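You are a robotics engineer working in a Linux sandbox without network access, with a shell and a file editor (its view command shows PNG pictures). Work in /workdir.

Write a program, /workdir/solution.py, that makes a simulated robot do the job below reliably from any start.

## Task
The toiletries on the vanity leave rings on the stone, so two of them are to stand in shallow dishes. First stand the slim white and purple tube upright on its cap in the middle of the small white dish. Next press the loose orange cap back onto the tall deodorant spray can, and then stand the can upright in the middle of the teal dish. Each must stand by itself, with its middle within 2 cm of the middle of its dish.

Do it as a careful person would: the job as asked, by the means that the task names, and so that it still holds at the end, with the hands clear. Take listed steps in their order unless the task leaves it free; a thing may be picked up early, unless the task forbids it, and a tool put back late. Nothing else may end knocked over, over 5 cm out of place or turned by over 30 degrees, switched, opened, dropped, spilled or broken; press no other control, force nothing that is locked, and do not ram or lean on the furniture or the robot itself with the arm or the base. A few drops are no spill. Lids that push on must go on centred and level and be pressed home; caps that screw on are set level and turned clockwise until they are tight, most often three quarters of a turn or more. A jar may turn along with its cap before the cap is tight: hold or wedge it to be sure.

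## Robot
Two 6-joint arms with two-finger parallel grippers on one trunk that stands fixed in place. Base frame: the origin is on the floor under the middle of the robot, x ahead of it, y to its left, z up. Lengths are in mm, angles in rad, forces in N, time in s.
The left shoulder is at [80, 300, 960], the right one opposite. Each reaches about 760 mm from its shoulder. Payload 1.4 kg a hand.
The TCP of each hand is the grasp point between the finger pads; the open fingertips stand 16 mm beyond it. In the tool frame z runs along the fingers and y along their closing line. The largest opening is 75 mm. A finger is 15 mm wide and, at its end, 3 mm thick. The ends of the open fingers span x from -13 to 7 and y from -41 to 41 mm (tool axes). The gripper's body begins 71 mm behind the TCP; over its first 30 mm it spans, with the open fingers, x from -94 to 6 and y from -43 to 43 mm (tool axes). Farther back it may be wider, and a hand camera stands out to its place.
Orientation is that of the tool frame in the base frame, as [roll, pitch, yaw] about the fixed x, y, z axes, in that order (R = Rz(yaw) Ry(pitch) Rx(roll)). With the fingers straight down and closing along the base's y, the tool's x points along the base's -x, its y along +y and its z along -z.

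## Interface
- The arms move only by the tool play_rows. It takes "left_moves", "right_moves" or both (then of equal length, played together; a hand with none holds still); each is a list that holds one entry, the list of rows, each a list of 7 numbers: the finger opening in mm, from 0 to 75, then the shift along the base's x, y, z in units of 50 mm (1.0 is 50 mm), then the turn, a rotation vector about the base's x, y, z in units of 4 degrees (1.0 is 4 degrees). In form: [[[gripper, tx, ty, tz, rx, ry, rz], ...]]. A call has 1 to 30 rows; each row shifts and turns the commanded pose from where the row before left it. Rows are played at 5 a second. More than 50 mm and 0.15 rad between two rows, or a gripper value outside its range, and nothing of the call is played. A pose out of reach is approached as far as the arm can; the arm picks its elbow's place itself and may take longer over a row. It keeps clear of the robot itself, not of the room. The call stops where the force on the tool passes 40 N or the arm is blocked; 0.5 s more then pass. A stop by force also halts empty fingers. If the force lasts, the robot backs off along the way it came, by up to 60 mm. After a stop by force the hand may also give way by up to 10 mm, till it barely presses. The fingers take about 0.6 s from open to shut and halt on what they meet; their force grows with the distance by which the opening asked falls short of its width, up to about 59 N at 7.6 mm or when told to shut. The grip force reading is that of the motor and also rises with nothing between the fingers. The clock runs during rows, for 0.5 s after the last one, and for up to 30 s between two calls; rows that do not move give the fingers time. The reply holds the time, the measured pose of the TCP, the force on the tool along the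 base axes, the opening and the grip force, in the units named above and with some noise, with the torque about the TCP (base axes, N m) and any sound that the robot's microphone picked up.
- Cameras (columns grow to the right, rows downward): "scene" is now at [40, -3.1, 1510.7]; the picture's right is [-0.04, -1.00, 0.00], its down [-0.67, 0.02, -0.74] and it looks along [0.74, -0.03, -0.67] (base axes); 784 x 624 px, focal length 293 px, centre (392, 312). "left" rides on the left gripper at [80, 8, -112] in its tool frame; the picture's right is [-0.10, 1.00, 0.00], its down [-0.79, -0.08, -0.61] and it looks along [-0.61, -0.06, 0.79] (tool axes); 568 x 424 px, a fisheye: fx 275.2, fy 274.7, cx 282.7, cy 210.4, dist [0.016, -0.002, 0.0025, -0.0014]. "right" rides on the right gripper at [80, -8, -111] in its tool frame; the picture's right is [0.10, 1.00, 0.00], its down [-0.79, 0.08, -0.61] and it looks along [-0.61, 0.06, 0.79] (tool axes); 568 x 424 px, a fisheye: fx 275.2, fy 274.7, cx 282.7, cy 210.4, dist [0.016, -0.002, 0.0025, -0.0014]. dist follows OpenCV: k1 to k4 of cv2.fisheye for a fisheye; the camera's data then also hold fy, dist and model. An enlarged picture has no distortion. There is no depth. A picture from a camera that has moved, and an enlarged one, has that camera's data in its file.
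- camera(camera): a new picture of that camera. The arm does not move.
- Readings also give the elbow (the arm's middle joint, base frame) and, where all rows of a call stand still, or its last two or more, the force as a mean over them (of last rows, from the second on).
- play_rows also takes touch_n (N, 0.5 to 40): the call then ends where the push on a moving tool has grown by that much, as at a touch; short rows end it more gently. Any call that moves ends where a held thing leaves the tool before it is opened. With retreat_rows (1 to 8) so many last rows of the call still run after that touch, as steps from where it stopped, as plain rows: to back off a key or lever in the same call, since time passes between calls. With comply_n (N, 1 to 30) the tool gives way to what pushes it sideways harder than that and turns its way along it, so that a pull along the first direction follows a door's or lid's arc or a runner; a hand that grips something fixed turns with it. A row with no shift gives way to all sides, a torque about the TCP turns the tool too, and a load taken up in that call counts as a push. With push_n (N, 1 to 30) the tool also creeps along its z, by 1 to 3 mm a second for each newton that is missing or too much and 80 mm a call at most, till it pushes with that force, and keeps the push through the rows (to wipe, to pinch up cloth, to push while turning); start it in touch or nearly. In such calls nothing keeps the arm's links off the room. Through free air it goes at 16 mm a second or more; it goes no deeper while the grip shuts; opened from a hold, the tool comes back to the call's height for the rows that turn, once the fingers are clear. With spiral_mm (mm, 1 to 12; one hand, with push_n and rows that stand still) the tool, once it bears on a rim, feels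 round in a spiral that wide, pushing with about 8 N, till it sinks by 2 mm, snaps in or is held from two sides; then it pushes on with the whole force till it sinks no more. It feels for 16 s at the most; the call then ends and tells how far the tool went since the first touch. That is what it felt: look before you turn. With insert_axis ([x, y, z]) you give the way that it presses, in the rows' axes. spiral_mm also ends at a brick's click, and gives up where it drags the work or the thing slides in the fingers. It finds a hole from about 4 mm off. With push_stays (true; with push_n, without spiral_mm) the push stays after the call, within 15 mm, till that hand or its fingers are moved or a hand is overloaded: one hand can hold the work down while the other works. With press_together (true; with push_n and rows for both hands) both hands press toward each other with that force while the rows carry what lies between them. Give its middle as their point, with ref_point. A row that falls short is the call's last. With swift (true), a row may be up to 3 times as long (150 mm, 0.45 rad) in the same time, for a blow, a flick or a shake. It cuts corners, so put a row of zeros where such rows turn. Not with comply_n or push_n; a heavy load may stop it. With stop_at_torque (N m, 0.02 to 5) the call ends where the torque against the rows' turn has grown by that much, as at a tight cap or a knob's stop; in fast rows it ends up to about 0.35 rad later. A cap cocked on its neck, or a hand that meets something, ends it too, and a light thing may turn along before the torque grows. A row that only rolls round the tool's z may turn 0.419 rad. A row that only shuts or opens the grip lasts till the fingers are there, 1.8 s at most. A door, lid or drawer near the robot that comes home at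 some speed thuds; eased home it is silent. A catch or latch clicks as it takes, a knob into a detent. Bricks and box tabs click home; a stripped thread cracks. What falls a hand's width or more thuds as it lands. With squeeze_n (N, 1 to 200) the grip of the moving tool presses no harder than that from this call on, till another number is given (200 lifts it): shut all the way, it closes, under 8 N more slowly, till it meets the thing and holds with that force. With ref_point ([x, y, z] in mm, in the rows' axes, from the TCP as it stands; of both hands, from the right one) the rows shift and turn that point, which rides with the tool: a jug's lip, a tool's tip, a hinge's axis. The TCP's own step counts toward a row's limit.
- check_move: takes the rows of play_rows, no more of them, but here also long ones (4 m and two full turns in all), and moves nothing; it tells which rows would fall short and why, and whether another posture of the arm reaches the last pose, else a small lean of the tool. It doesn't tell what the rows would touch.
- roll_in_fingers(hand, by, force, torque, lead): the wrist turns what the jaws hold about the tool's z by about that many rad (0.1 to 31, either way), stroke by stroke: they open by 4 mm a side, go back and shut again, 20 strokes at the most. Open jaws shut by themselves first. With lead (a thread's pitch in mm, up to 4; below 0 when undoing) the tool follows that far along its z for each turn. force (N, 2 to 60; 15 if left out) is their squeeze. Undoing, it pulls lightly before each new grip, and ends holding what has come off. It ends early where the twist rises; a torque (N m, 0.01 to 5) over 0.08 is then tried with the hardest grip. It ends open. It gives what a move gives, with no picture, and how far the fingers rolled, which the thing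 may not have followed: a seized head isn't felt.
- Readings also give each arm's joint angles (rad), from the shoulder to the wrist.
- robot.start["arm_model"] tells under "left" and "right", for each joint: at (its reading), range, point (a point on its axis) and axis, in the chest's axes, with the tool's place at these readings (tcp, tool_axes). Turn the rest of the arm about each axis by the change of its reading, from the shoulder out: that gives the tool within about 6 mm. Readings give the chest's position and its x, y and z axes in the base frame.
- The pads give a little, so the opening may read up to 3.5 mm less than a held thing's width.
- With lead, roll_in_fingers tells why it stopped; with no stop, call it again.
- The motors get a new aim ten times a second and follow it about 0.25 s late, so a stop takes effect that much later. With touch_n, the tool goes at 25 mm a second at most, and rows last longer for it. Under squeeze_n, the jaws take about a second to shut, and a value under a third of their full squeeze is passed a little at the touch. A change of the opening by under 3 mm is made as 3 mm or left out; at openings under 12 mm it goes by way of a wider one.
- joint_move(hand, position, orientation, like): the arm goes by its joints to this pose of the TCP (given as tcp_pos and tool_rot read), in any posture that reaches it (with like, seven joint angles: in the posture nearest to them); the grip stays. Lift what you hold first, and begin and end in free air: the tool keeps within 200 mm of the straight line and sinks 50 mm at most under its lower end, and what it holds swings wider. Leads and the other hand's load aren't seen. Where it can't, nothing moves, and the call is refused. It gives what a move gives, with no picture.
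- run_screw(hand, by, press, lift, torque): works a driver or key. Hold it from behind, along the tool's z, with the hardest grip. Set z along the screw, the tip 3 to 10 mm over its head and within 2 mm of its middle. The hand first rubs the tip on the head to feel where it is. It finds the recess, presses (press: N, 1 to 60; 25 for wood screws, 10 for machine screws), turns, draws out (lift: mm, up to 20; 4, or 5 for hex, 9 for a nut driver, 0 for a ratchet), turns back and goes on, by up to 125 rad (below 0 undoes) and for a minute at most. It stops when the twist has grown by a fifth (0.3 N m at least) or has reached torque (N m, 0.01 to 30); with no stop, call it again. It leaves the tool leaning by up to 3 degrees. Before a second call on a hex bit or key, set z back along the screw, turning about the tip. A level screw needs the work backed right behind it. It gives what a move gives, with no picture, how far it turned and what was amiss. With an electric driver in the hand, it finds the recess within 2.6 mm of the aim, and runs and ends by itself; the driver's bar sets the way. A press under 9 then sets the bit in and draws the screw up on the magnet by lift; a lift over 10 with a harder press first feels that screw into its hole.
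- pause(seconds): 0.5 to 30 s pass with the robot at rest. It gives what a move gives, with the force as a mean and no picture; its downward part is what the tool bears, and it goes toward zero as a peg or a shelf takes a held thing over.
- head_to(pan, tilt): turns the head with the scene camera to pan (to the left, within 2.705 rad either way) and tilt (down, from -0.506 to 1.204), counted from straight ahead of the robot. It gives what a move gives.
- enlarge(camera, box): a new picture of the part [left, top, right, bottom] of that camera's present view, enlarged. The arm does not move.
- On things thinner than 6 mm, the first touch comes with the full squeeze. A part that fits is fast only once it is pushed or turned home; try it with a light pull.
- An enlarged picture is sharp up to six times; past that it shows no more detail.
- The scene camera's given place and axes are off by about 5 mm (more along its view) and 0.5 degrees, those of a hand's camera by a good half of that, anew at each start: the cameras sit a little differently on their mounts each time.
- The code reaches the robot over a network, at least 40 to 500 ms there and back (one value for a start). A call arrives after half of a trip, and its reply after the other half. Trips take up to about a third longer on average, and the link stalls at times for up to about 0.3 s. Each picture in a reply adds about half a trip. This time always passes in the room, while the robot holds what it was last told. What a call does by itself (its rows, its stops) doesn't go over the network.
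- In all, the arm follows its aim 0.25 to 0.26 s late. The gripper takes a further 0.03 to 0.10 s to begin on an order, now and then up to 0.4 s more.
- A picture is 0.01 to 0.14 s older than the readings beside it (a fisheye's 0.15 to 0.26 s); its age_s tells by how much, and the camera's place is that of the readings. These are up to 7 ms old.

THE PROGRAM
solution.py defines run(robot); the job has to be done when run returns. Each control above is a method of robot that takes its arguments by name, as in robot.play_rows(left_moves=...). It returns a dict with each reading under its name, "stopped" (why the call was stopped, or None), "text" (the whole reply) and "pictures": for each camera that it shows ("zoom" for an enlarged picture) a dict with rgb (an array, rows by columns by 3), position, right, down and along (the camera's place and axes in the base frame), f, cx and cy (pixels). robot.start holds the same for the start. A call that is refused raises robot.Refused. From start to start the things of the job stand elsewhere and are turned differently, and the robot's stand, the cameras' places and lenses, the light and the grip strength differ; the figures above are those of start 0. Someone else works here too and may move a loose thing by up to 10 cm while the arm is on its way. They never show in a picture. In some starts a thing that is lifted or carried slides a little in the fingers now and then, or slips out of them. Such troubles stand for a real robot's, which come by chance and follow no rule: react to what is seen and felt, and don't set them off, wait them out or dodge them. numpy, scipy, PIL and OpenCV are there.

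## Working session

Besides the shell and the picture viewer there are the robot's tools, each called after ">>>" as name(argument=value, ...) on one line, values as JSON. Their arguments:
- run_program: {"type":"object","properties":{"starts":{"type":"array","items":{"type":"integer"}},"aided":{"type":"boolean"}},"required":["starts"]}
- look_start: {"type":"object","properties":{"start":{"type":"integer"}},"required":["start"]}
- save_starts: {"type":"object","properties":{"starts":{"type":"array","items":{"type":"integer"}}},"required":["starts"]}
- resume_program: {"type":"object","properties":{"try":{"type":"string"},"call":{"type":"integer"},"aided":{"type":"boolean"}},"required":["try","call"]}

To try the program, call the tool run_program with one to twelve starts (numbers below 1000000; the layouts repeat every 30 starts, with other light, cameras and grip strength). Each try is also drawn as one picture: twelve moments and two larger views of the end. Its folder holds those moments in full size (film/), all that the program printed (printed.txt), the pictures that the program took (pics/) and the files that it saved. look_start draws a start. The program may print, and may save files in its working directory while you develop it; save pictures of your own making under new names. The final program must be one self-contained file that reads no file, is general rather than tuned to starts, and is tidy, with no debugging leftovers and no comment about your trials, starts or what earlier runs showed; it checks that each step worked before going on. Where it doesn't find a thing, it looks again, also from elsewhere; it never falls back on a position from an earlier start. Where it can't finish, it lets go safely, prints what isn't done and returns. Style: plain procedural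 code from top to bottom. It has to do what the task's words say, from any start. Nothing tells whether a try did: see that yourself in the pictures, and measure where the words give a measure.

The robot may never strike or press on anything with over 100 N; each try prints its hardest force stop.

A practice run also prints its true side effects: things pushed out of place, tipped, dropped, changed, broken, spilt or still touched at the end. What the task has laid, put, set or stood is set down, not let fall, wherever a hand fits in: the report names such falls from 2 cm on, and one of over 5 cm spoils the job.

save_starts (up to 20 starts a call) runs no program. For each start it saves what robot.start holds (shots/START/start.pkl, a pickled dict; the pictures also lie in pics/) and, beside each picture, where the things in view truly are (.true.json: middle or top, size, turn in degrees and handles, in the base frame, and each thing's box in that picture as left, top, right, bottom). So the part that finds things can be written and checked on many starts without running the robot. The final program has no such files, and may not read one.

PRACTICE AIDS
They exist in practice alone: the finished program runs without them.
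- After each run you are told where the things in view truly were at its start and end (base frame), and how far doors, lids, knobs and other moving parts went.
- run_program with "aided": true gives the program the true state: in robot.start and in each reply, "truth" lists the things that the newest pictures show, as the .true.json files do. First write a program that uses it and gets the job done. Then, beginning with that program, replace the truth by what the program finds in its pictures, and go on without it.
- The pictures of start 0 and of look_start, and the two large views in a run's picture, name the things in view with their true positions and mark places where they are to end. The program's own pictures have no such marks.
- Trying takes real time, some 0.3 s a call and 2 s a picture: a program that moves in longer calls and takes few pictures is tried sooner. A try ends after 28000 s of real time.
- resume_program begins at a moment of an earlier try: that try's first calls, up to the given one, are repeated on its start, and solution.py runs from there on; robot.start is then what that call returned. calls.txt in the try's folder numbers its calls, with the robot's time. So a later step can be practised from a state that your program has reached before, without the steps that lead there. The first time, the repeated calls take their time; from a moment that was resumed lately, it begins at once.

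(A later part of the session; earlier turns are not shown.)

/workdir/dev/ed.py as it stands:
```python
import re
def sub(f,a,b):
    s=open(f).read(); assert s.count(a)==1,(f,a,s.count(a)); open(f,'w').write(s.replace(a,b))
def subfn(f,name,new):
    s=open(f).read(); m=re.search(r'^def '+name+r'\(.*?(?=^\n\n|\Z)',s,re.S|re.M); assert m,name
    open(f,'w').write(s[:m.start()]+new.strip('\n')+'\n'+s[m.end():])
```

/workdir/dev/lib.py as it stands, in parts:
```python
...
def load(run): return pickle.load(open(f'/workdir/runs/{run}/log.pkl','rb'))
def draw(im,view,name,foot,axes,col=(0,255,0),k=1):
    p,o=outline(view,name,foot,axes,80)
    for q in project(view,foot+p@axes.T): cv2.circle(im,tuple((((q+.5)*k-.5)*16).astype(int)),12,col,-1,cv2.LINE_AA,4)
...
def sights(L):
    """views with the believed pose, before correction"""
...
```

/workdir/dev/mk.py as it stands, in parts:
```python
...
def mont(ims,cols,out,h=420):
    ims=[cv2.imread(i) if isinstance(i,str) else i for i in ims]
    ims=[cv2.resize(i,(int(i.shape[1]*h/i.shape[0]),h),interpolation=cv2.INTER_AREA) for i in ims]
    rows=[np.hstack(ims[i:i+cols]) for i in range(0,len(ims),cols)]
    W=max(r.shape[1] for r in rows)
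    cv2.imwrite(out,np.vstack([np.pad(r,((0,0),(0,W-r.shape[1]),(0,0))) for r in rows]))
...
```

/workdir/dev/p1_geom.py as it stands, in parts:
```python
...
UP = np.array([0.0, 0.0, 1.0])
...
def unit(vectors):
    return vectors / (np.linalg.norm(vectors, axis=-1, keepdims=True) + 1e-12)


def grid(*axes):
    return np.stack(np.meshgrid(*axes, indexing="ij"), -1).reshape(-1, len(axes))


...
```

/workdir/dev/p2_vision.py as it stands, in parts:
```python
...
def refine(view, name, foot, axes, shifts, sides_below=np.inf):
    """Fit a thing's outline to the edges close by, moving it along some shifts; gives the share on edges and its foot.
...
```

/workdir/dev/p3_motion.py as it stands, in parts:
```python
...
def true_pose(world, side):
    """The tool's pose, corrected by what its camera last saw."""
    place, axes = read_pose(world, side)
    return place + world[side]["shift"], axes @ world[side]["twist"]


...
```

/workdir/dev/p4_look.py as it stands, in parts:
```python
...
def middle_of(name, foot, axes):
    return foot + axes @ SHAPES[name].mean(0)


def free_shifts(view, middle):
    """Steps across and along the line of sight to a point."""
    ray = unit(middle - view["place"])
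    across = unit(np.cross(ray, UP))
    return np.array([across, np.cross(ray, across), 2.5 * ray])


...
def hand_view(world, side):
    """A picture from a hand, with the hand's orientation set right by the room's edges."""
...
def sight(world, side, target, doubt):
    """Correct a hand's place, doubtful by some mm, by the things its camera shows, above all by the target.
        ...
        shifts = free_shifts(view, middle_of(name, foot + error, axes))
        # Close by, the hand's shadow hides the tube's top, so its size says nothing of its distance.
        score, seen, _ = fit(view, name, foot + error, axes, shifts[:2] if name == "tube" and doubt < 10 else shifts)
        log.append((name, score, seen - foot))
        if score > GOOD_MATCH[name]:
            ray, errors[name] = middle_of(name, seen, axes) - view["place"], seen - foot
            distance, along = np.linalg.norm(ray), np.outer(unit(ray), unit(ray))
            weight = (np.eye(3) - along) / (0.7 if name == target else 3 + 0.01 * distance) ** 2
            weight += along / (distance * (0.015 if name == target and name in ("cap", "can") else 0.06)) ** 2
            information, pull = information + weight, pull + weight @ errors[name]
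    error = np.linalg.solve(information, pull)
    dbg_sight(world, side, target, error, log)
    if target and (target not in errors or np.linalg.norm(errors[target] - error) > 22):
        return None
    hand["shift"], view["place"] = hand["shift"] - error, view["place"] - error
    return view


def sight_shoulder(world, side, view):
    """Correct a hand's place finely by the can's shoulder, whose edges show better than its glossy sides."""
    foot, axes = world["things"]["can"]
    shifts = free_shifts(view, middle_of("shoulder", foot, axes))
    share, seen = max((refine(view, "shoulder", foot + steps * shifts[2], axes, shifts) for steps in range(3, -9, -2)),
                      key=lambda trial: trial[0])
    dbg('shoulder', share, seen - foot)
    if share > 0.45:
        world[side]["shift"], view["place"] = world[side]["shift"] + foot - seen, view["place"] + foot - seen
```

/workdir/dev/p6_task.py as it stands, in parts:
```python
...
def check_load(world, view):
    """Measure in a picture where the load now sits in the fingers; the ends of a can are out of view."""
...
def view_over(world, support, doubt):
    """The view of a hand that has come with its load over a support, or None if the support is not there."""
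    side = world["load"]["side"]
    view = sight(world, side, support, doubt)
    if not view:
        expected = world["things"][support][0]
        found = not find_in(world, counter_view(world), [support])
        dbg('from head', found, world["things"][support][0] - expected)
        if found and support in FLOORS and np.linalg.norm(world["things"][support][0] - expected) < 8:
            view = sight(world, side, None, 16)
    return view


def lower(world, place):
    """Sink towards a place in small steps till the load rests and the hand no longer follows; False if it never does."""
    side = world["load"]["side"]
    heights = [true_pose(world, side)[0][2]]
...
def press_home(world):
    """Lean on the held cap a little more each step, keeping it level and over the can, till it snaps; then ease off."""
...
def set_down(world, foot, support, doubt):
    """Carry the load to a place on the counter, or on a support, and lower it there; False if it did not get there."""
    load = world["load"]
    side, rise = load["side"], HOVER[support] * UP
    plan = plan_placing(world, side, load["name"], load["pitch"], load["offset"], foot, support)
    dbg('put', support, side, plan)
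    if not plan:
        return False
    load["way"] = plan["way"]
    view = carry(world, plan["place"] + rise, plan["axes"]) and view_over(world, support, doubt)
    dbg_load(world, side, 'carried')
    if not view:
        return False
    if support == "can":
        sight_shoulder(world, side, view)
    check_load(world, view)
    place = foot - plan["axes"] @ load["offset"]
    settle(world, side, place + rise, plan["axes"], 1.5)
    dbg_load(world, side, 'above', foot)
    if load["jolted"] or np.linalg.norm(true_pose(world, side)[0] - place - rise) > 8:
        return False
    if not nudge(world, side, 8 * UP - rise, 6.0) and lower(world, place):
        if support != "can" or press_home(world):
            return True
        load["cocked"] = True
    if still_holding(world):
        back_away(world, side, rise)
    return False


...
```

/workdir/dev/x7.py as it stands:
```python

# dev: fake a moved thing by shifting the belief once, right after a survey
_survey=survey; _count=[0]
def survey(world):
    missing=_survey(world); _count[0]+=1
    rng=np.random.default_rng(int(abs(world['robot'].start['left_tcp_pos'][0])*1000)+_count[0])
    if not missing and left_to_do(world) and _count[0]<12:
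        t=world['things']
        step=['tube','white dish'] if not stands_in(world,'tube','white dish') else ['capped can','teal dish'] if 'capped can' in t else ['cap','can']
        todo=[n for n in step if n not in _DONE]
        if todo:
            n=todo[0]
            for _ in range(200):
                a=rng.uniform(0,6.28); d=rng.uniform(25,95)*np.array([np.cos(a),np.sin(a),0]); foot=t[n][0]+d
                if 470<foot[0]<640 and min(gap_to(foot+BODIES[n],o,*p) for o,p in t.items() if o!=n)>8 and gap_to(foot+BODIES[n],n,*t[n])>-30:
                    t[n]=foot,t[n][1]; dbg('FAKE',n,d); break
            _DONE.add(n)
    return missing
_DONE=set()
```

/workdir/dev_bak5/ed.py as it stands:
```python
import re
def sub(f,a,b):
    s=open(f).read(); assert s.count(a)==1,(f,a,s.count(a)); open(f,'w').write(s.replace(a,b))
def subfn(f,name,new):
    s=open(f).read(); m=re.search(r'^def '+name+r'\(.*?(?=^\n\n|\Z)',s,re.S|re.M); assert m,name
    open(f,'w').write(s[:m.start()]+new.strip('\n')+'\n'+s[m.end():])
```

View /workdir/runs/030_start132/film.png

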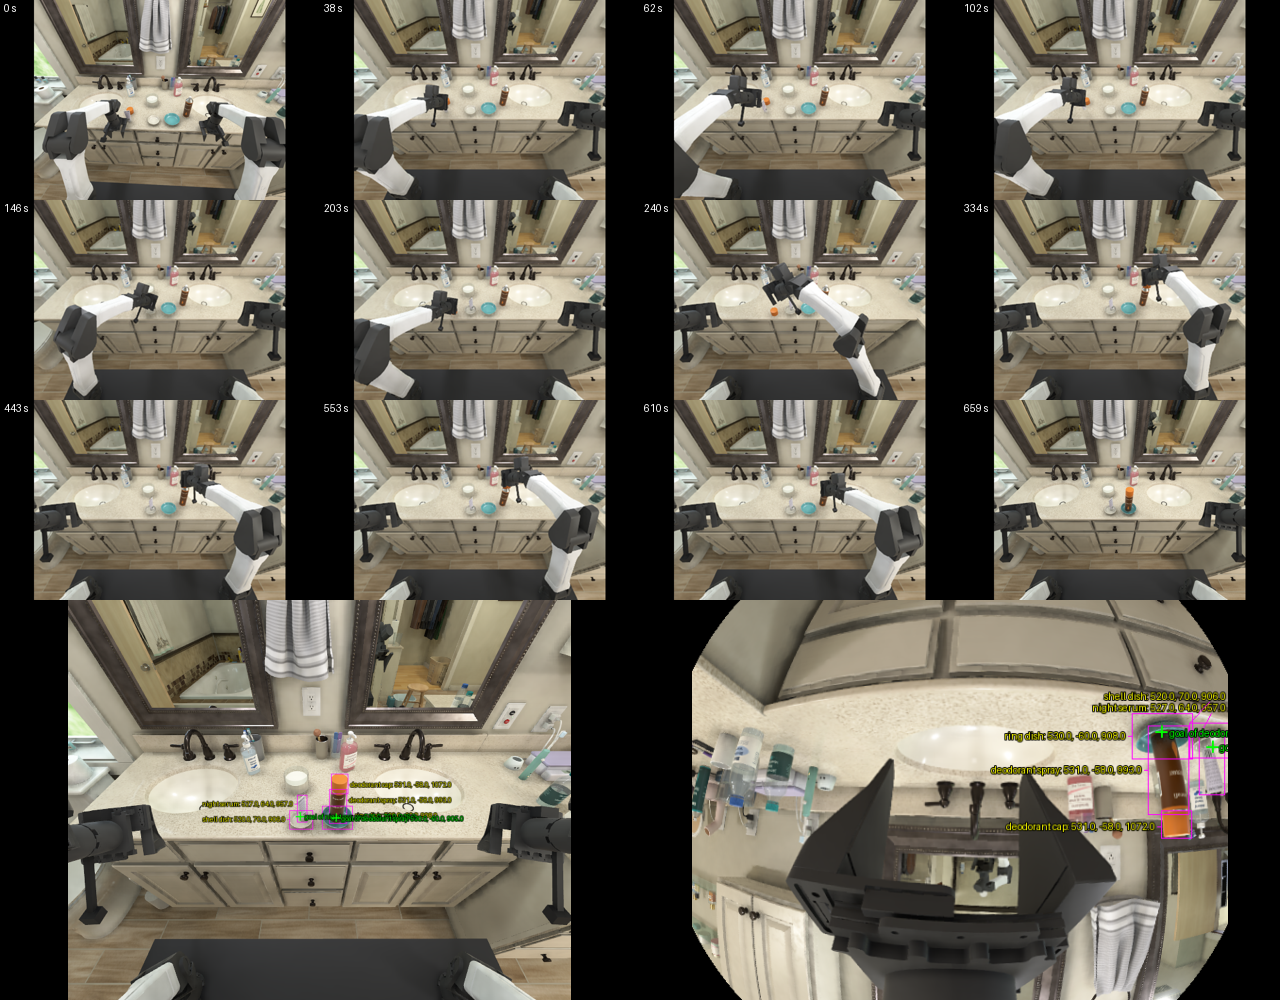

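```bash
cd /workdir/dev; cat lib.py; cat t31.py; cat t30.py; grep -h "shoulder" ../runs/0{17,18,19,21,29,30}*/detail.txt | awk '{printf "%s ",$3}'
```

```text
import glob
exec(''.join(open(f).read() for f in sorted(glob.glob('/workdir/dev/p[0-9]_*.py'))))
def dbg(*a): pass
dbg_found=dbg_sight=dbg_load=dbg_press=dbg
import pickle,time,glob,sys
from mk import mont
np.set_printoptions(precision=1,suppress=True,linewidth=170)
NAMES={'night serum':'tube','shell dish':'white dish','deodorant spray':'can','ring dish':'teal dish','deodorant cap':'cap','jar candle':'candle'}
def truth(r):
    return {NAMES[t['name']]:dict(t,foot=np.array([*t['centre'][:2],t['foot_top_z'][0]])) for t in r['truth'] if t['name'] in NAMES}
def load(run): return pickle.load(open(f'/workdir/runs/{run}/log.pkl','rb'))
def draw(im,view,name,foot,axes,col=(0,255,0),k=1):
    p,o=outline(view,name,foot,axes,80)
    for q in project(view,foot+p@axes.T): cv2.circle(im,tuple((((q+.5)*k-.5)*16).astype(int)),12,col,-1,cv2.LINE_AA,4)
def survey_view(L,tag='survey'):
    i=[j for j,(k,a,r) in enumerate(L) if k=='note' and a==tag][0]
    sc=make_view(L[i-2][2]['pictures']['scene']); A0=sc['axes']; straighten(sc,0.7)
    v=make_view(L[i-1][2]['pictures']['zoom']); v['axes']=sc['axes']@A0.T@v['axes']
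    T=truth(L[0][2]); T.update(truth(L[i-1][2])); T.setdefault('candle',{'foot':T['white dish']['foot']+[190,28,0]})
    return v,T
def noted(L,tag):
    for j,(k,a,r) in enumerate(L):
        if k=='note' and a==tag:
            rep=[x[2] for x in L[:j] if x[0] in('play_rows','start')][-1]
            T={}
            for x in L[:j]:
                if x[0]!='note' and 'truth' in x[2]: T.update(truth(x[2]))
            yield make_view(list(L[j-1][2]['pictures'].values())[0]),T,rep
RUNS=sorted(r.split('/')[-1] for r in glob.glob('/workdir/runs/00[79]_start*'))
def calls(L): return [x for x in L if x[0] not in('note','start')]
def pic(L,n): return make_view(list(calls(L)[n-1][2]['pictures'].values())[0])
def sights(L):
    """views with the believed pose, before correction"""
    n=0
    for j,x in enumerate(L):
        if x[0] not in('note','start'): n+=1
        if x[0]=='play_rows': rep=x[2]
        if x[0]=='camera': P=x[2]
        if x[0]=='note' and x[1]=='state':
            s=x[2]; w={'reply':rep,s['side']:dict(s['hand']),'things':s['things'],'load':s['load'] or None}
            w['robot']=type('R',(),{'camera':lambda self,camera,P=P:P})()
            T={}
            for y in L[:j]:
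                if y[0]!='note' and 'truth' in y[2]: T.update(truth(y[2]))
            yield n,w,s['side'],s['target'],T
def g3(a): return (np.clip(a,0,1)*255).astype(np.uint8)[...,None].repeat(3,2)
from t29 import *
from scipy.optimize import least_squares
S=samples()
print([ (T['cap']['size'],w['reply'][side+'_finger_gap']) for run,n,w,side,T,v in S if 'cap' in T][:15])
print([truth(load(r)[0][2])['cap']['size'] for r in ('018_start100','016_start5')])
def band_fit(v,f,A,z0,z1):
    lib.SHAPES['can_']=SHAPES['can']; lib.SHAPES['can']=lathe((24.9,z0),(24.9,z1)); keep=v.get('can'); v['can']=likeness(v,'cap')
    ray=unit(f+145*UP-v['place']); a=unit(np.cross(ray,UP)); sh=np.array([a,np.cross(ray,a),2.5*ray])
    s,f,_=climb(v,'can',f,A,sh)
    lib.SHAPES['can']=lib.SHAPES['can_']; v['can']=keep
    return f
def shape(p): return lathe((25,143),(p[0],p[1]),(p[2],p[3]),(p[4],p[5]))
p=np.array([25.2,149.5,24.4,152,11.5,169.])
F=[band_fit(v,*w['things']['can'],142.5,148.5) for run,n,w,side,T,v in S]; A=np.eye(3)
for it in range(8):
    lib.SHAPES['top']=shape(p); H=np.eye(6)*2.; g=np.zeros(6); res=[]
    for i,(run,n,w,side,T,v) in enumerate(S):
        ray=unit(F[i]+150*UP-v['place']); a=unit(np.cross(ray,UP)); sh=np.array([a,np.cross(ray,a),2.5*ray])
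        F[i]=f=refine(v,'top',F[i],A,sh)
        pts,out=outline(v,'top',f,A); px=project(v,f+pts); nr=unit(project(v,f+pts+out)-px)
        off,h=edge_offsets(v,px,nr,2.5); wt=ramp(h,.02,.15)/(1+(off/.9)**2)**2*in_picture(v,px); res.append(off)
        zs=[143,p[1],p[3],p[5]]; rad=unit(pts*[1,1,0]); J=[]
        for k in (1,2,3):
            b=np.interp(pts[:,2],zs,np.eye(4)[k])[:,None]
            J+=[((project(v,f+pts+.1*b*d)-px)*nr).sum(1)/.1 for d in (rad,UP)]
        J=np.array(J); K=np.array([((project(v,f+pts+.1*d)-px)*nr).sum(1)/.1 for d in sh])
        J=J-(J*wt)@K.T@np.linalg.solve((K*wt)@K.T,K)
        H+=(J*wt)@J.T; g+=(J*wt)@off
    p=p+np.linalg.solve(H,g); print(p.round(2).tolist(),np.median(np.abs(res)).round(3))
print(np.median(res,0))
pickle.dump(F,open('/tmp/F.pkl','wb'))
from t29 import *
from scipy.optimize import minimize
S=samples()
for t in S[0][4].values():
    if t['name'].startswith('deod'): print(t['name'],t['size'],t['centre'],t['foot_top_z'])
# band first, by its orange
def band_fit(v,f,A,z0,z1):
    lib.SHAPES['can_']=SHAPES['can']; lib.SHAPES['can']=lathe((24.9,z0),(24.9,z1)); keep=v.get('can'); v['can']=likeness(v,'cap')
    ray=unit(f+145*UP-v['place']); a=unit(np.cross(ray,UP)); sh=np.array([a,np.cross(ray,a),2.5*ray])
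    s,f,_=climb(v,'can',f,A,sh)
    lib.SHAPES['can']=lib.SHAPES['can_']; v['can']=keep
    return s,f
ims=[]
prof=eval(sys.argv[1]); z0,z1=eval(sys.argv[2])
lib.SHAPES['top']=lathe(*prof)
for run,n,w,side,T,v in S:
    f,A=w['things']['can']; s,f1=band_fit(v,f,A,z0,z1)
    ray=unit(f+150*UP-v['place']); a=unit(np.cross(ray,UP)); sh=np.array([a,np.cross(ray,a),2.5*ray])
    f2=refine(v,'top',f1,A,sh)
    if run in sys.argv[3:]:
        print(run,s,f1-f,f2-f1)
        c=project(v,f2+152*UP).astype(int); k=6
        im=cv2.resize(v['rgb'][:,:,::-1],None,fx=k,fy=k,interpolation=cv2.INTER_CUBIC)
        im=np.clip(im*(170/np.percentile(im,80)),0,255).astype(np.uint8)
        draw(im,v,'top',f2,A,(0,255,0),k=k)
        for q in project(v,f2+lathe((24.9,z1))): cv2.circle(im,tuple((((q+.5)*k-.5)*16).astype(int)),14,(255,0,0),-1,cv2.LINE_AA,4)
        ims.append(im[k*max(0,c[1]-38):k*(c[1]+50),k*(c[0]-52):k*(c[0]+52)][::-1,::-1])
mont(ims,3,'../pics/v.png',528)
0.76 0.64 0.68 0.72 0.77 0.74 0.79 0.80 0.75 0.79 0.68 0.78 0.78 0.60 0.79 0.76 0.79 0.61 0.79 0.73 0.77 0.76 0.79 0.33 0.32 0.34 0.80 0.73 0.58 
```

```bash
cd /workdir/dev; cat t29.py; cat > t42.py <<'E'
import lib
from lib import *
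def samples(prefixes):
    out=[]
    for d in sorted(sum((glob.glob(f'/workdir/runs/{p}_start*') for p in prefixes),[])):
        run=d.split('/')[-1]
        try: L=load(run)
        except Exception: continue
        prev=None
        for n,w,side,target,T in sights(L):
            if target=='can' and w['load'] and w['load']['name']=='cap' and 'can' in T:
                w[side]['doubt']=min(w[side]['doubt'],1.0)
                v=hand_view(w,side); out.append((run,n,w,side,T,v))
    return out
if __name__=='__main__':
    S=samples(['017','018','021','029','030']); 
    for s in S: s[2]['robot']=None; s[2]['reply']={k:v for k,v in s[2]['reply'].items() if k!='pictures'}
    pickle.dump(S,open('/tmp/S.pkl','wb')); print(len(S))
    ims=[]
    for run,n,w,side,T,v in S:
        if run in('030_start132','030_start131','030_start135'):
            f,A=w['things']['can']
            im=cv2.resize(v['rgb'][:,:,::-1],None,fx=2,fy=2,interpolation=cv2.INTER_CUBIC); draw(im,v,'can',f,A,k=2); draw(im,v,'shoulder',f,A,(255,0,0),k=2)
            ims.append(im[0:600,330:830][::-1,::-1])
    mont(ims[:4],4,'../pics/v.png',400)
E
python3 t42.py
```

```text
# cap-over-can estimate against truth
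from lib import *
import lib,os
def samples():
    if os.path.exists('/tmp/capcan.pkl') and 'new' not in sys.argv: return pickle.load(open('/tmp/capcan.pkl','rb'))
    S=[]
    for run in sorted(os.listdir('/workdir/runs')):
        if run<'014' or not os.path.exists(f'/workdir/runs/{run}/log.pkl'): continue
        for n,w,side,target,T in sights(load(run)):
            if target=='can' and w['load'] and w['load']['name']=='cap':
                v=sight(w,side,target,20)
                if v is None: continue
                w['load'].setdefault('slack',0); del w['robot']
                S.append((run,n,w,side,T,v))
    pickle.dump(S,open('/tmp/capcan.pkl','wb')); return S
if __name__=='__main__':
  for run,n,w,side,T,v in samples():
    l=w['load']; p,R=true_pose(w,side); h=unit(R[:,2]*[1,1,0]); B=np.array([h,np.cross(UP,h),UP])
    prior=p+R@l['offset']; check_load(w,v); cap=p+R@l['offset']
    can=fit(v,'can',*w['things']['can'])[1]
    s=f"{run[:13]:13} gap {w['reply'][side+'_finger_gap']} seen-prior {B@(cap-prior)} can fit-belief {B@(can-w['things']['can'][0])}"
    if 'cap' in T:
        true=np.array(T['cap']['centre'])-19.3*UP-T['can']['foot']
        s+=f" err prior {B@(prior-can-true)} err seen {B@(cap-can-true)} tilt {T['cap']['tilt']}"
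    print(s)
34
```

View /workdir/pics/v.png

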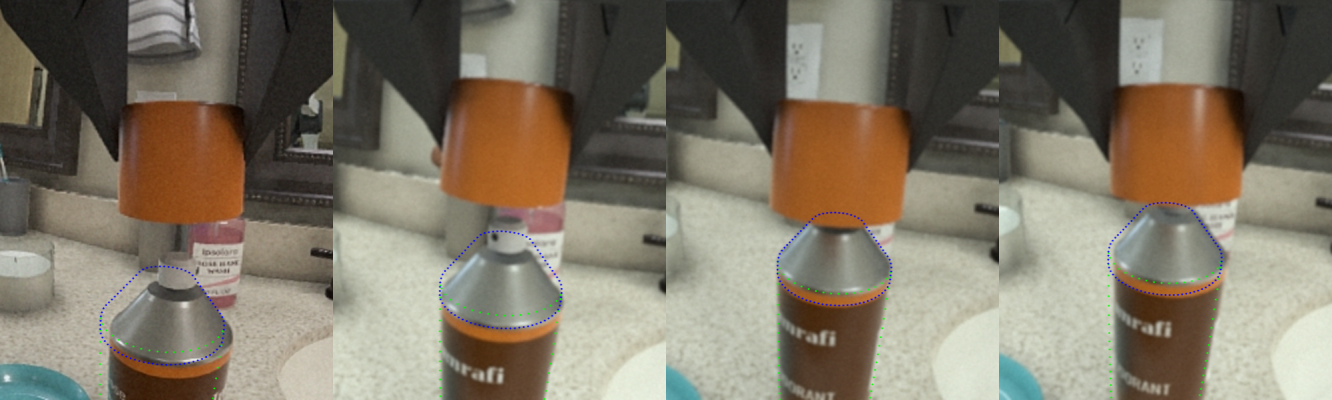

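```bash
cd /workdir/dev; cat > t43.py <<'E'
import lib,copy
from lib import *
S=pickle.load(open('/tmp/S.pkl','rb'))
def variant(v,blur,seed=0):
    u={k:v[k] for k in v if k in('rgb','place','axes','f','fy','cx','cy','dist','model')}
    if blur: u['rgb']=np.clip(cv2.GaussianBlur(v['rgb'].astype(np.float32),(0,0),blur)+np.random.default_rng(seed).normal(0,2,v['rgb'].shape),0,255).astype(np.uint8)
    u['place']=u['place'].copy(); return u
def prep(s,blur):
    run,n,w,side,T,v=s; w=copy.deepcopy(w); w['load'].setdefault('slack',0); u=variant(v,blur)
    lib.hand_view=lambda world,side:u
    return w,u
if __name__=='__main__':
  for s in S:
    run,n,_,side,T,_=s; line=f'{run[2:3]}{run[9:]:4}{n:4}'
    for blur in (0,1.0):
        w,u=prep(s,blur); s0=w[side]['shift'].copy()
        if lib.sight(w,side,'can',20) is None: line+=' none'; continue
        foot,axes=w['things']['can']; shifts=free_shifts(u,middle_of('shoulder',foot,axes)); ray=unit(shifts[2])
        lib.check_load(w,u); p,R=true_pose(w,side); cap=p+R@w['load']['offset']
        true=np.array(T['cap']['centre'])-19.3*UP-T['can']['foot']; e=(cap-foot-true)   # where the can should be moved to
        tr=[refine(u,'shoulder',foot+k*shifts[2],axes,shifts) for k in range(7,-17,-2)]
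        best=max(tr,key=lambda t:t[0]); old=max(tr[2:8],key=lambda t:t[0])
        line+=f' | prior {(e+(s0-w[side]["shift"]))@ray:5.1f} can {e@ray:5.1f} old {old[0]:.2f} {(e-old[1]+foot)@ray:5.1f} wide {best[0]:.2f} {(e-best[1]+foot)@ray:5.1f} x{np.linalg.norm(np.cross(e-best[1]+foot,ray)):.1f}'
    print(line)
E
python3 t43.py
```

```text
8100   83 | prior  -0.9 can  -3.9 old 0.66   0.7 wide 0.66   0.7 x0.8 | prior  -0.8 can  -5.4 old 0.56   1.1 wide 0.56   1.1 x0.7
8101  115 | prior  -2.1 can   0.2 old 0.77   1.1 wide 0.77   1.1 x0.5 | prior  -1.9 can  -0.2 old 0.69   1.1 wide 0.69   1.1 x0.4
8102   87 | prior   0.5 can  -8.9 old 0.73   0.6 wide 0.73   0.6 x1.2 | prior   0.5 can -10.0 old 0.66   0.5 wide 0.66   0.5 x1.4
8104  122 | prior  -0.5 can  -9.4 old 0.78   0.2 wide 0.78   0.2 x1.4 | prior  -0.4 can  -1.4 old 0.68   0.2 wide 0.68   0.2 x1.4
8105  113 | prior   0.8 can  -1.4 old 0.78   0.3 wide 0.78   0.3 x0.2 | prior   1.0 can  -2.4 old 0.73   0.3 wide 0.73   0.3 x0.3
1114  106 | prior   4.6 can  -2.4 old 0.76   1.3 wide 0.76   1.3 x1.6 | prior   4.1 can  -4.0 old 0.70   1.0 wide 0.70   1.0 x1.8
1115   51 | prior   5.8 can   0.5 old 0.64   1.0 wide 0.64   1.0 x0.5 | prior   6.0 can  -0.3 old 0.59   1.6 wide 0.59   1.6 x0.6
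1116   90 | prior   5.6 can   0.3 old 0.67  -0.1 wide 0.67  -0.1 x0.4 | prior   5.6 can -10.1 old 0.57   0.2 wide 0.57   0.2 x0.6
1117   89 | prior  -3.0 can  -5.9 old 0.72  -0.0 wide 0.72  -0.0 x0.7 | prior  -2.9 can  -1.9 old 0.67   0.3 wide 0.67   0.3 x0.7
1118  108 | prior   6.8 can  -3.2 old 0.76   1.1 wide 0.76   1.1 x0.8 | prior   7.0 can  -9.4 old 0.69   1.5 wide 0.69   1.5 x0.8
1119   83 | prior   3.5 can -11.8 old 0.73   1.5 wide 0.73   1.5 x1.3 | prior   3.2 can -11.6 old 0.64   1.3 wide 0.64   1.3 x1.4
1136  114 | prior   2.3 can   0.4 old 0.78   1.6 wide 0.78   1.6 x0.4 | prior   2.3 can   0.3 old 0.71   1.8 wide 0.71   1.8 x0.4
9113  179 | prior   5.2 can  -0.6 old 0.79   0.3 wide 0.79   0.3 x0.5 | prior   5.3 can  -1.4 old 0.66   0.4 wide 0.66   0.4 x0.5
9114  205 | prior   4.4 can  -0.7 old 0.75   0.4 wide 0.75   0.4 x0.7 | prior   4.5 can  -1.2 old 0.67   0.6 wide 0.67   0.6 x0.7
9120  263 | prior   3.9 can  -0.1 old 0.79   1.2 wide 0.79   1.2 x1.0 | prior   4.0 can  -1.6 old 0.71   1.2 wide 0.71   1.2 x0.9
9121  137 | prior   3.5 can  -5.0 old 0.68   0.2 wide 0.68   0.2 x0.9 | prior   3.7 can  -3.2 old 0.63   0.7 wide 0.63   0.7 x0.9
9122  170 | prior   5.5 can  -2.1 old 0.76  -0.5 wide 0.76  -0.5 x0.9 | prior   5.7 can  -5.1 old 0.68  -0.3 wide 0.68  -0.3 x0.9
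9123  185 | prior   5.9 can  -9.3 old 0.78  -0.1 wide 0.78  -0.1 x1.3 | prior   6.0 can  -3.7 old 0.72   0.3 wide 0.72   0.3 x1.4
925   129 | prior   2.8 can  -1.1 old 0.60   0.3 wide 0.60   0.3 x1.2 | prior   3.3 can  -2.2 old 0.52  -0.2 wide 0.52  -0.2 x0.9
95    130 | prior   0.6 can  -1.8 old 0.79   0.2 wide 0.79   0.2 x0.8 | prior   0.6 can  -2.4 old 0.75   0.0 wide 0.75   0.0 x0.8
0124  180 | prior   5.3 can  -7.1 old 0.76  -0.2 wide 0.76  -0.2 x1.1 | prior   5.5 can  -7.8 old 0.63   0.0 wide 0.63   0.0 x1.1
0125  134 | prior   2.9 can  -0.2 old 0.79   0.4 wide 0.79   0.4 x0.8 | prior   3.3 can   0.5 old 0.79   0.8 wide 0.79   0.8 x0.8
0126  131 | prior   3.8 can  -3.0 old 0.61   1.1 wide 0.61   1.1 x0.9 | prior   3.6 can  -4.2 old 0.53   1.0 wide 0.53   1.0 x0.9
0127   95 | prior   2.8 can -10.1 old 0.79   1.2 wide 0.79   1.2 x0.1 | prior   2.5 can  -5.6 old 0.69   1.2 wide 0.69   1.2 x0.1
0128  158 | prior   8.9 can  -3.6 old 0.73  -0.1 wide 0.73  -0.1 x0.9 | prior   9.0 can  -4.6 old 0.67  -0.1 wide 0.67  -0.1 x0.9
0129  198 | prior   1.8 can  -2.1 old 0.78   0.3 wide 0.78   0.3 x0.2 | prior   2.1 can  -3.1 old 0.69   0.2 wide 0.69   0.2 x0.2
0130  139 | prior   5.0 can  -1.3 old 0.75   0.8 wide 0.75   0.8 x1.4 | prior   5.3 can  -4.4 old 0.69   1.3 wide 0.69   1.3 x1.2
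0131  206 | prior   3.4 can   1.5 old 0.79   2.3 wide 0.79   2.3 x1.6 | prior   3.3 can   1.0 old 0.72   2.3 wide 0.72   2.3 x1.5
0132  168 | prior   3.2 can -19.0 old 0.33  -4.8 wide 0.33  -4.8 x1.8 | prior   2.8 can -13.6 old 0.62   2.0 wide 0.62   2.0 x0.4
0132  229 | prior  -2.7 can -20.5 old 0.63  -2.9 wide 0.64  -2.7 x1.8 | prior  -2.7 can -20.7 old 0.61  -3.1 wide 0.61  -3.1 x1.8
0132  321 | prior  -1.4 can -23.3 old 0.34  -8.2 wide 0.72  -1.4 x1.2 | prior  -2.1 can -23.7 old 0.36  -9.7 wide 0.67  -2.0 x1.1
0134  178 | prior   3.7 can  -3.4 old 0.80   0.6 wide 0.80   0.6 x0.6 | prior   3.7 can -10.8 old 0.76   0.7 wide 0.76   0.7 x0.6
0135  178 | prior   5.7 can  -4.4 old 0.73   1.8 wide 0.73   1.8 x1.3 | prior   5.6 can  -5.0 old 0.68   1.7 wide 0.68   1.7 x1.4
0137   90 | prior   4.9 can  -0.1 old 0.59   0.6 wide 0.59   0.6 x1.0 | prior   5.0 can  -1.1 old 0.51   0.3 wide 0.51   0.3 x0.9
```

```bash
cd /workdir; for f in runs/0{13,14,15,16,17,18,19,21,29,30}*/detail.txt; do awk -v f=$f '/load above cap /{a=$0; sub(/.*belief-true/,"",a); sub(/belief-goal.*/,"",a)} / lower /{c=$0; sub(/.*contact/,"",c)} / pressed /{print substr(f,6,12), "err", a, "contact", c, $3, $4}' $f; done | sed 's/  */ /g' | cut -c1-110; grep -h "load held can" runs/0{18,21,29,30}*/detail.txt | sed 's/.*belief-true//' | tr -d ' \n' | sed 's/\]\[/; /g'
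```

```text
015_start0/d err [-1. -1.7 4.8] contact 138 lower [ 0.3 3.7 2.9 2.3 0.2 -0.1] 33.00 False
015_start0/d err [-1. -1.7 4.8] contact 201 lower [2.7 2.4 2.9 0.5 0.2 0.2 0.1] 25.50 False
015_start0/d err [-1. -1.7 4.8] contact 228 lower [ 3.1 2.8 2.8 1.5 -0.3 0.2 0.1] 28.00 False
015_start0/d err [-1. -1.7 4.8] contact 256 lower [3.1 3.8 2.3 2.3 1. 0.1] 18.00 True
015_start1/d err [ 6.4 -0.5 1.7] contact 111 lower [2.4 3.9 2.2 1.4 0.3 0.1] 15.50 True
015_start2/d err [-5.7 -0.2 3.4] contact 129 lower [2.7 3.1 2.7 3. 0.9 0.2] 35.50 False
015_start2/d err [-5.7 -0.2 3.4] contact 192 lower [4.7 5.3 1.3 0.2] 15.50 True
015_start5/d err [ 2.4 1. -1.1] contact 113 lower [-2.2 2.8 3.9 0.7 0.7 0.8 0.9 0.3 0.5 0.7 0.5] 5.50 False
016_start1/d err [5.7 1.7 0.1] contact 97 lower [ 3. 1.9 0.5 2.6 0.4 -0. ] 15.00 True
016_start5/d err [ 4.3 -0.1 -2. ] contact 91 lower [2.1 3.8 1.5 1.5 1.1 0.2] 17.50 True
016_start7/d err [-10.7 3.6 4.7] contact 61 lower [ 0.1 -0. 0.1 0.1] 17.50 True
018_start100 err [ 0.7 -2. 1.1] contact [0.5 0.6 1.7] 17.50 True
018_start101 err [ 4.4 1.3 -0.8] contact [ 1.1 0.2 -0.5] 17.50 True
018_start102 err [ 0. -0.1 2.4] contact [0.2 0.7 2.5] 17.50 True
018_start104 err [-0.7 -2.2 3.2] contact [2.1 0.5 3.2] 15.00 True
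018_start105 err [ 4.6 1.7 -2.5] contact [ 1. 0.6 -1.7] 17.50 True
019_start106 err 224 load above cap gap 43.90 contact [ 1.9 -0.3 -0.7] 17.50 True
019_start107 err 57 load above cap gap 45.90 contact [ 1.5 -0.3 1.2] 17.50 True
019_start108 err 116 load above cap gap 44.10 contact [ 2.2 0.3 -1.6] 17.50 True
019_start109 err 116 load above cap gap 43.70 contact [1. 0.5 0.4] 15.00 True
019_start110 err 88 load above cap gap 45.30 contact [2.5 0.1 5.5] 17.50 True
019_start111 err 115 load above cap gap 44.40 contact [1. 0. 1.3] 17.50 True
019_start112 err 86 load above cap gap 44.40 contact [ 1.8 0.6 -1.3] 15.00 True
019_start133 err 137 load above cap gap 44.60 contact [ 1.5 1.2 -3. ] 25.00 True
021_start114 err [ 3.8 -0.8 0.2] contact [1.2 0.8 1.6] 15.00 True
021_start115 err [-0.7 1.8 -0.1] contact [ 0.1 -0.5 0.9] 17.50 True
021_start116 err [-4.3 -0.6 0.6] contact [-0.1 -0.4 1.1] 17.50 True
021_start117 err [ 1.5 -0.1 0.3] contact [0.7 0.9 1.4] 17.50 True
021_start118 err [ 3.4 -2.3 0.5] contact [0.5 0. 1.8] 15.00 True
021_start119 err [ 2.8 0.2 -0.4] contact [0.1 0.3 0.3] 17.50 True
021_start136 err [ 3.5 -0.8 0.7] contact [ 0.9 -0. 1.2] 17.50 True
029_start113 err [2.1 0.8 0.4] contact [2. 0. 2.2] 17.50 True
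029_start114 err [ 0.5 -1.3 0. ] contact [2.1 0.2 2.2] 12.50 True
029_start120 err [ 1.9 0.8 -0.4] contact [1.3 0.2 0.5] 17.50 True
029_start121 err [-0.4 -0.5 0.4] contact [0.9 0.2 1.1] 17.50 True
029_start122 err [ 0.7 -2.4 1.1] contact [0.9 0.3 2.4] 17.50 True
029_start123 err [ 1.4 0.4 -0.1] contact [0.7 0.1 1.3] 15.00 True
029_start25/ err [2.3 0.3 0.1] contact [-0.3 0.5 1.7] 17.50 True
029_start5/d err [ 1. -1.6 0.6] contact [ 0.4 -0.1 1.2] 17.50 True
030_start124 err [0.6 3. 0.4] contact [0.2 0.2 2.6] 15.00 True
030_start125 err [-4.6 3.6 1.1] contact [1.3 0.5 2.1] 15.00 True
030_start126 err [2.2 1.3 2.5] contact [0.7 0.5 2. ] 17.50 True
030_start127 err [ 1.1 1.3 -0.3] contact [2.3 0.1 2.1] 17.50 True
030_start128 err [-3.5 2.5 -0.1] contact [1.6 0.8 1.7] 15.00 True
030_start129 err [1.7 1.2 0.2] contact [1.8 0.3 1.6] 17.50 True
030_start130 err [ 2.1 -1.6 0.3] contact [ 0.8 -0.7 1.1] 15.00 True
030_start131 err [ 4.3 -0.5 1.7] contact [0.9 0.5 2. ] 17.50 True
030_start132 err [-15.7 -1.9 13.6] contact [ 2.3 2.2 17.9] 15.00 True
030_start134 err [ 2.2 -1. 0.4] contact [0.9 0.1 2.2] 17.50 True
030_start135 err [2.3 1.5 0.5] contact [1.2 1.2 1.7] 15.00 True
030_start137 err [ 1.8 -0.7 -0.9] contact [0.2 0.1 0.8] 17.50 True
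[2.51.40.; 3.9-4.2-0.; 2.6-3.2-0.; -3.50.5-0.; 3.70.0.; 2.4-1.2-0.; 1.1-0.30.; -2.3-0.70.; 3.7-1.50.; 3.3-1.10.; 0.20.0.; -0.71.40.; 2.7-0.9-0.; 2.1-2.80.; 0.1-1.7-0.; -2.32.0.; 0.8-0.80.; 1.50.50.; 1.40.50.; -0.41.3-0.; 2.6-1.60.]
```

```bash
cd /workdir/dev; cat > /tmp/e.py <<'E'
import sys; sys.path.insert(0,'/workdir/dev')
from ed import *
f='p4_look.py'
sub(f,'''            weight += along / (distance * (0.015 if name == target and name in ("cap", "can") else 0.06)) ** 2
''','''            whole = name == target and name in ("cap", "can") and not world["load"]
            weight += along / (distance * (0.015 if whole else 0.06)) ** 2
''')
sub(f,'''    share, seen = max((refine(view, "shoulder", foot + steps * shifts[2], axes, shifts) for steps in range(3, -9, -2)),
                      key=lambda trial: trial[0])
''','''    starts = foot + grid([0], [-3.5, 0, 3.5], np.arange(-9, 6, 2)) @ shifts
    share, seen = max((refine(view, "shoulder", start, axes, shifts) for start in starts), key=lambda trial: trial[0])
''')
sub(f,'''    return view




def sight_shoulder''','''    return view


def sight_shoulder''')
f='p6_task.py'
sub(f,'''        if support != "can" or press_home(world):
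            return True
''','''        if support != "can" or true_pose(world, side)[0][2] < place[2] + 7 and press_home(world):
            return True
''')
E
python3 /tmp/e.py; cat > t44.py <<'E'
from t43 import *
import time
E=[]
for s in S:
    run,n,_,side,T,_=s; line=f'{run[2:3]}{run[9:]:4}{n:4}'
    for blur,off in ((0,(0,0,0)),(1.0,(8,-6,5)),(1.6,(-10,7,-6)),(0.6,(-8,-8,9))):
        w,u=prep(s,blur); w[side]['shift']=w[side]['shift']+off; u['place']+=off
        if lib.sight(w,side,'can',20) is None: line+=' | none'; continue
        foot,axes=w['things']['can']; ray=unit(middle_of('shoulder',foot,axes)-u['place']); s1=w[side]['shift'].copy()
        sh=[]; lib.dbg=lambda *a: sh.append(a[1]) if a[0]=='shoulder' else None
        t=time.time(); lib.sight_shoulder(w,side,u); t=time.time()-t
        lib.check_load(w,u); p,R=true_pose(w,side); cap=p+R@w['load']['offset']
        true=np.array(T['cap']['centre'])-19.3*UP-T['can']['foot']; e=(cap-foot-true); E.append(np.linalg.norm(e))
        line+=f' | {(e+s1-w[side]["shift"])@ray:5.1f} {sh[0]:.2f} {e@ray:4.1f} x{np.linalg.norm(np.cross(e,ray)):.1f}'
    print(line)
print(t,np.percentile(E,[50,90,99,100]))
E
python3 t44.py
```

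```text
8100   83 |  -2.8 0.65  0.7 x0.8 |  -1.7 0.56  1.3 x0.7 |  -2.3 0.50  1.2 x0.9 |  -5.0 0.59  1.1 x0.7
8101  115 |  -2.6 0.77  1.1 x0.5 |  -8.8 0.69  1.1 x0.4 |  -4.4 0.59  1.1 x0.3 |  -5.8 0.74  1.2 x0.5
8102   87 |  -6.6 0.73  0.6 x1.2 |  -6.2 0.67  0.7 x1.3 |  -7.2 0.58  1.3 x1.2 | -10.7 0.72  0.8 x1.3
8104  122 |  -6.8 0.78  0.2 x1.4 |  -6.4 0.68  0.3 x1.4 |  -6.3 0.59  0.1 x1.5 |  -9.7 0.73  0.2 x1.4
8105  113 |  -3.7 0.78  0.4 x0.2 |  -4.0 0.73  0.4 x0.3 |  -4.5 0.59  0.3 x0.5 |  -6.3 0.77  0.3 x0.3
1114  106 |  -0.6 0.76  1.3 x1.6 |  -1.8 0.70  0.9 x1.8 |  -2.7 0.60  0.1 x0.9 |  -3.9 0.75  1.1 x1.7
1115   51 |   2.8 0.64  1.0 x0.5 |   2.7 0.59  1.6 x0.5 |   2.1 0.50  2.4 x0.5 |  -0.6 0.62  1.4 x0.5
1116   90 |   3.0 0.67 -0.0 x0.4 |   0.6 0.56  0.2 x0.6 |  -2.0 0.46  0.7 x0.6 |  -3.3 0.63  0.1 x0.4
1117   89 |  -4.6 0.72 -0.0 x0.7 |  -2.8 0.67  0.3 x0.7 |  -3.7 0.56  0.2 x0.8 |  -5.4 0.69  0.2 x0.7
1118  108 |  -3.8 0.76  1.1 x0.8 |  -5.1 0.69  1.6 x0.8 |  -4.2 0.60  2.3 x0.6 |  -6.5 0.73  1.3 x0.8
1119   83 |  -6.4 0.73  1.5 x1.3 |  -7.7 0.64  1.3 x1.4 |  -3.5 0.51  1.3 x1.5 | -11.5 0.72  1.3 x1.3
1136  114 |  -2.4 0.79  1.6 x0.4 |  -4.2 0.71  1.8 x0.4 |  -4.6 0.58  2.0 x0.3 |  -5.2 0.76  1.7 x0.4
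9113  179 |  -1.1 0.79  0.3 x0.5 |  -0.6 0.66  0.4 x0.5 |  -1.6 0.54  0.5 x0.5 |  -3.4 0.71  0.5 x0.5
9114  205 |  -1.4 0.75  0.3 x0.7 |  -1.3 0.67  0.6 x0.7 |  -1.6 0.53  1.3 x0.4 |  -4.2 0.73  0.5 x0.7
9120  263 |  -0.3 0.79  1.2 x1.0 |  -1.4 0.71  1.2 x0.9 |  -1.1 0.60  1.6 x0.7 |  -5.8 0.75  1.3 x0.9
9121  137 |  -3.5 0.68  0.3 x0.9 |  -1.9 0.63  0.7 x0.9 |  -3.2 0.51  1.5 x0.4 |  -8.0 0.65  0.3 x0.9
9122  170 |  -4.1 0.76 -0.6 x0.9 |  -6.0 0.68 -0.3 x0.9 |  -5.1 0.59  0.1 x0.8 |  -8.9 0.72 -0.5 x0.9
9123  185 |  -1.5 0.78 -0.2 x1.3 |  -0.6 0.72  0.3 x1.4 |   0.7 0.60  0.6 x1.3 |  -3.8 0.77  0.0 x1.3
925   129 |   0.2 0.61  0.8 x1.1 |   0.5 0.53 -0.2 x0.9 |  -0.2 0.47  0.5 x0.7 |  -3.5 0.55  0.9 x0.8
95    130 |  -6.6 0.79  0.2 x0.8 |  -7.1 0.75  0.0 x0.8 |  -7.7 0.61  0.1 x0.7 |  -9.9 0.79  0.1 x0.8
0124  180 |   1.0 0.76 -0.2 x1.1 |   2.3 0.63  0.1 x1.1 |  -1.9 0.51 -0.2 x1.2 |  -0.9 0.70 -0.1 x1.1
0125  134 |   5.9 0.79  0.4 x0.8 |   2.4 0.79  0.8 x0.8 |   2.6 0.71  0.5 x0.7 |   4.0 0.80  0.7 x0.8
0126  131 |  -0.5 0.61  1.1 x0.9 |  -1.2 0.53  1.0 x0.9 |  -1.4 0.47  1.2 x1.0 |  -5.4 0.58  1.1 x0.9
0127   95 |  -6.0 0.79  1.2 x0.1 |  -3.8 0.68  1.2 x0.1 |  -6.4 0.56  1.6 x0.1 |  -9.0 0.74  1.2 x0.1
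0128  158 |   2.8 0.73 -0.1 x0.9 |   3.6 0.66 -0.0 x0.9 |   0.1 0.58  0.1 x0.9 |   0.2 0.71 -0.1 x0.9
0129  198 |  -3.2 0.78  0.3 x0.2 |  -2.7 0.70  0.3 x0.2 |  -3.4 0.61  0.2 x0.3 |  -5.2 0.71  0.1 x0.2
0130  139 |  -6.2 0.75  0.8 x1.4 |  -8.2 0.69  1.4 x1.2 |  -6.3 0.57  1.8 x1.1 |  -9.9 0.73  1.1 x1.2
0131  206 |  -1.3 0.79  2.2 x1.6 |  -1.4 0.72  2.3 x1.6 |  -1.5 0.61  2.5 x1.7 |  -3.4 0.76  2.5 x1.7
0132  168 |  -6.7 0.52  3.1 x0.2 |  -4.9 0.62  2.0 x0.3 |  -7.9 0.52  1.9 x0.5 | -11.3 0.64  2.0 x0.3
0132  229 | -10.2 0.64 -2.7 x1.7 | -12.6 0.61 -3.1 x1.8 | -10.7 0.54 -2.8 x1.8 | -13.4 0.62 -3.2 x1.7
0132  321 | -14.0 0.72 -1.4 x1.2 | -15.5 0.67 -2.0 x1.1 | -16.2 0.58 -2.4 x1.2 | -17.0 0.69 -1.6 x1.2
0134  178 |  -4.0 0.80  0.6 x0.6 |  -4.5 0.76  0.7 x0.6 |  -2.4 0.62  1.1 x0.6 |  -6.0 0.80  0.6 x0.6
0135  178 |  -2.8 0.73  1.8 x1.3 |  -2.9 0.68  1.7 x1.4 |   4.3 0.57  8.9 x2.0 |  -5.6 0.71  1.8 x1.3
0137   90 |   0.2 0.59  0.6 x1.0 |   0.5 0.51  0.2 x0.9 |  -0.5 0.45 -0.5 x0.3 |  -4.1 0.55  0.5 x0.9
0.1878359317779541 [1.3 2.2 3.6 9.1]
```

```bash
cd /workdir; sed -i 's/if share > 0.45:/if share > 0.4:/' dev/p4_look.py; grep -nE "pick|held|!!" runs/030_start131/detail.txt | cut -c1-120; awk '/ pick /{p=$0; n=0; delete a} {a[n++]=$0} /found teal/{ if(!h && p){for(i=0;i<n;i++)print a[i]}; h=0; p=""} /load held/{h=1}' runs/030_start131/detail.txt | cut -c1-250 | sed 's/  */ /g'; cd dev; (cat p[1-6]_*.py x7.py dbg.py) > ../solution.py
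```

```text
7:7 pick tube left cost 25 room 42 pitch 44 yaw -8 open 75 way 52
11:19 load held tube gap 26.40 true [548. 223. 895.] tilt 0 belief-true [ 5.3 -2.1 -0. ]
44:64 pick can right cost 31 room 25 pitch 20 yaw 24 open 75 way 26
48:77 load held can gap 49.50 true [704. -15. 895.] tilt 0 belief-true [1.4 0.5 0. ]
79:120 pick cap left cost 25 room 19 pitch 38 yaw -3 open 75 way 46
83:130 load held cap gap 43.80 true [651. 263. 895.] tilt 0 belief-true [ 1.2 -3.2 -0. ]
108:165 pick cap right cost 35 room 16 pitch 34 yaw 45 open 75 way 42
112:181 load held cap gap 46.20 true [546. 185. 895.] tilt 0 belief-true [ 1.1 -0.6  0. ]
138:221 !! ['heard: snap']
151:232 pick tube right cost 36 room 20 pitch 32 yaw 26 open 56 way 40
161:242 pick capped can right cost 22 room 77 pitch 30 yaw 14 open 75 way 37
165:252 load held capped can gap 49.50 true [ 548. -181.  895.] tilt 1 belief-true [1.  1.3 0. ]
232 pick tube right cost 36 room 20 pitch 32 yaw 26 open 56 way 40
234 sight right tube shift [11.7 8.2 -4.4] teal 0.25 [ -3.8 -22.2 4.7] candl 0.18 [-1. -9.7 -0.2] white 0.20 [ -7.3 -22. 5.4] cappe 0.65 [-0.4 -0.2 -0.3] tube 0.21 [19.8 4.6 -8.3]
237 found teal dish 0.98 [584.7 -55.6 895. ] [0. 0. 0.] 0
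```

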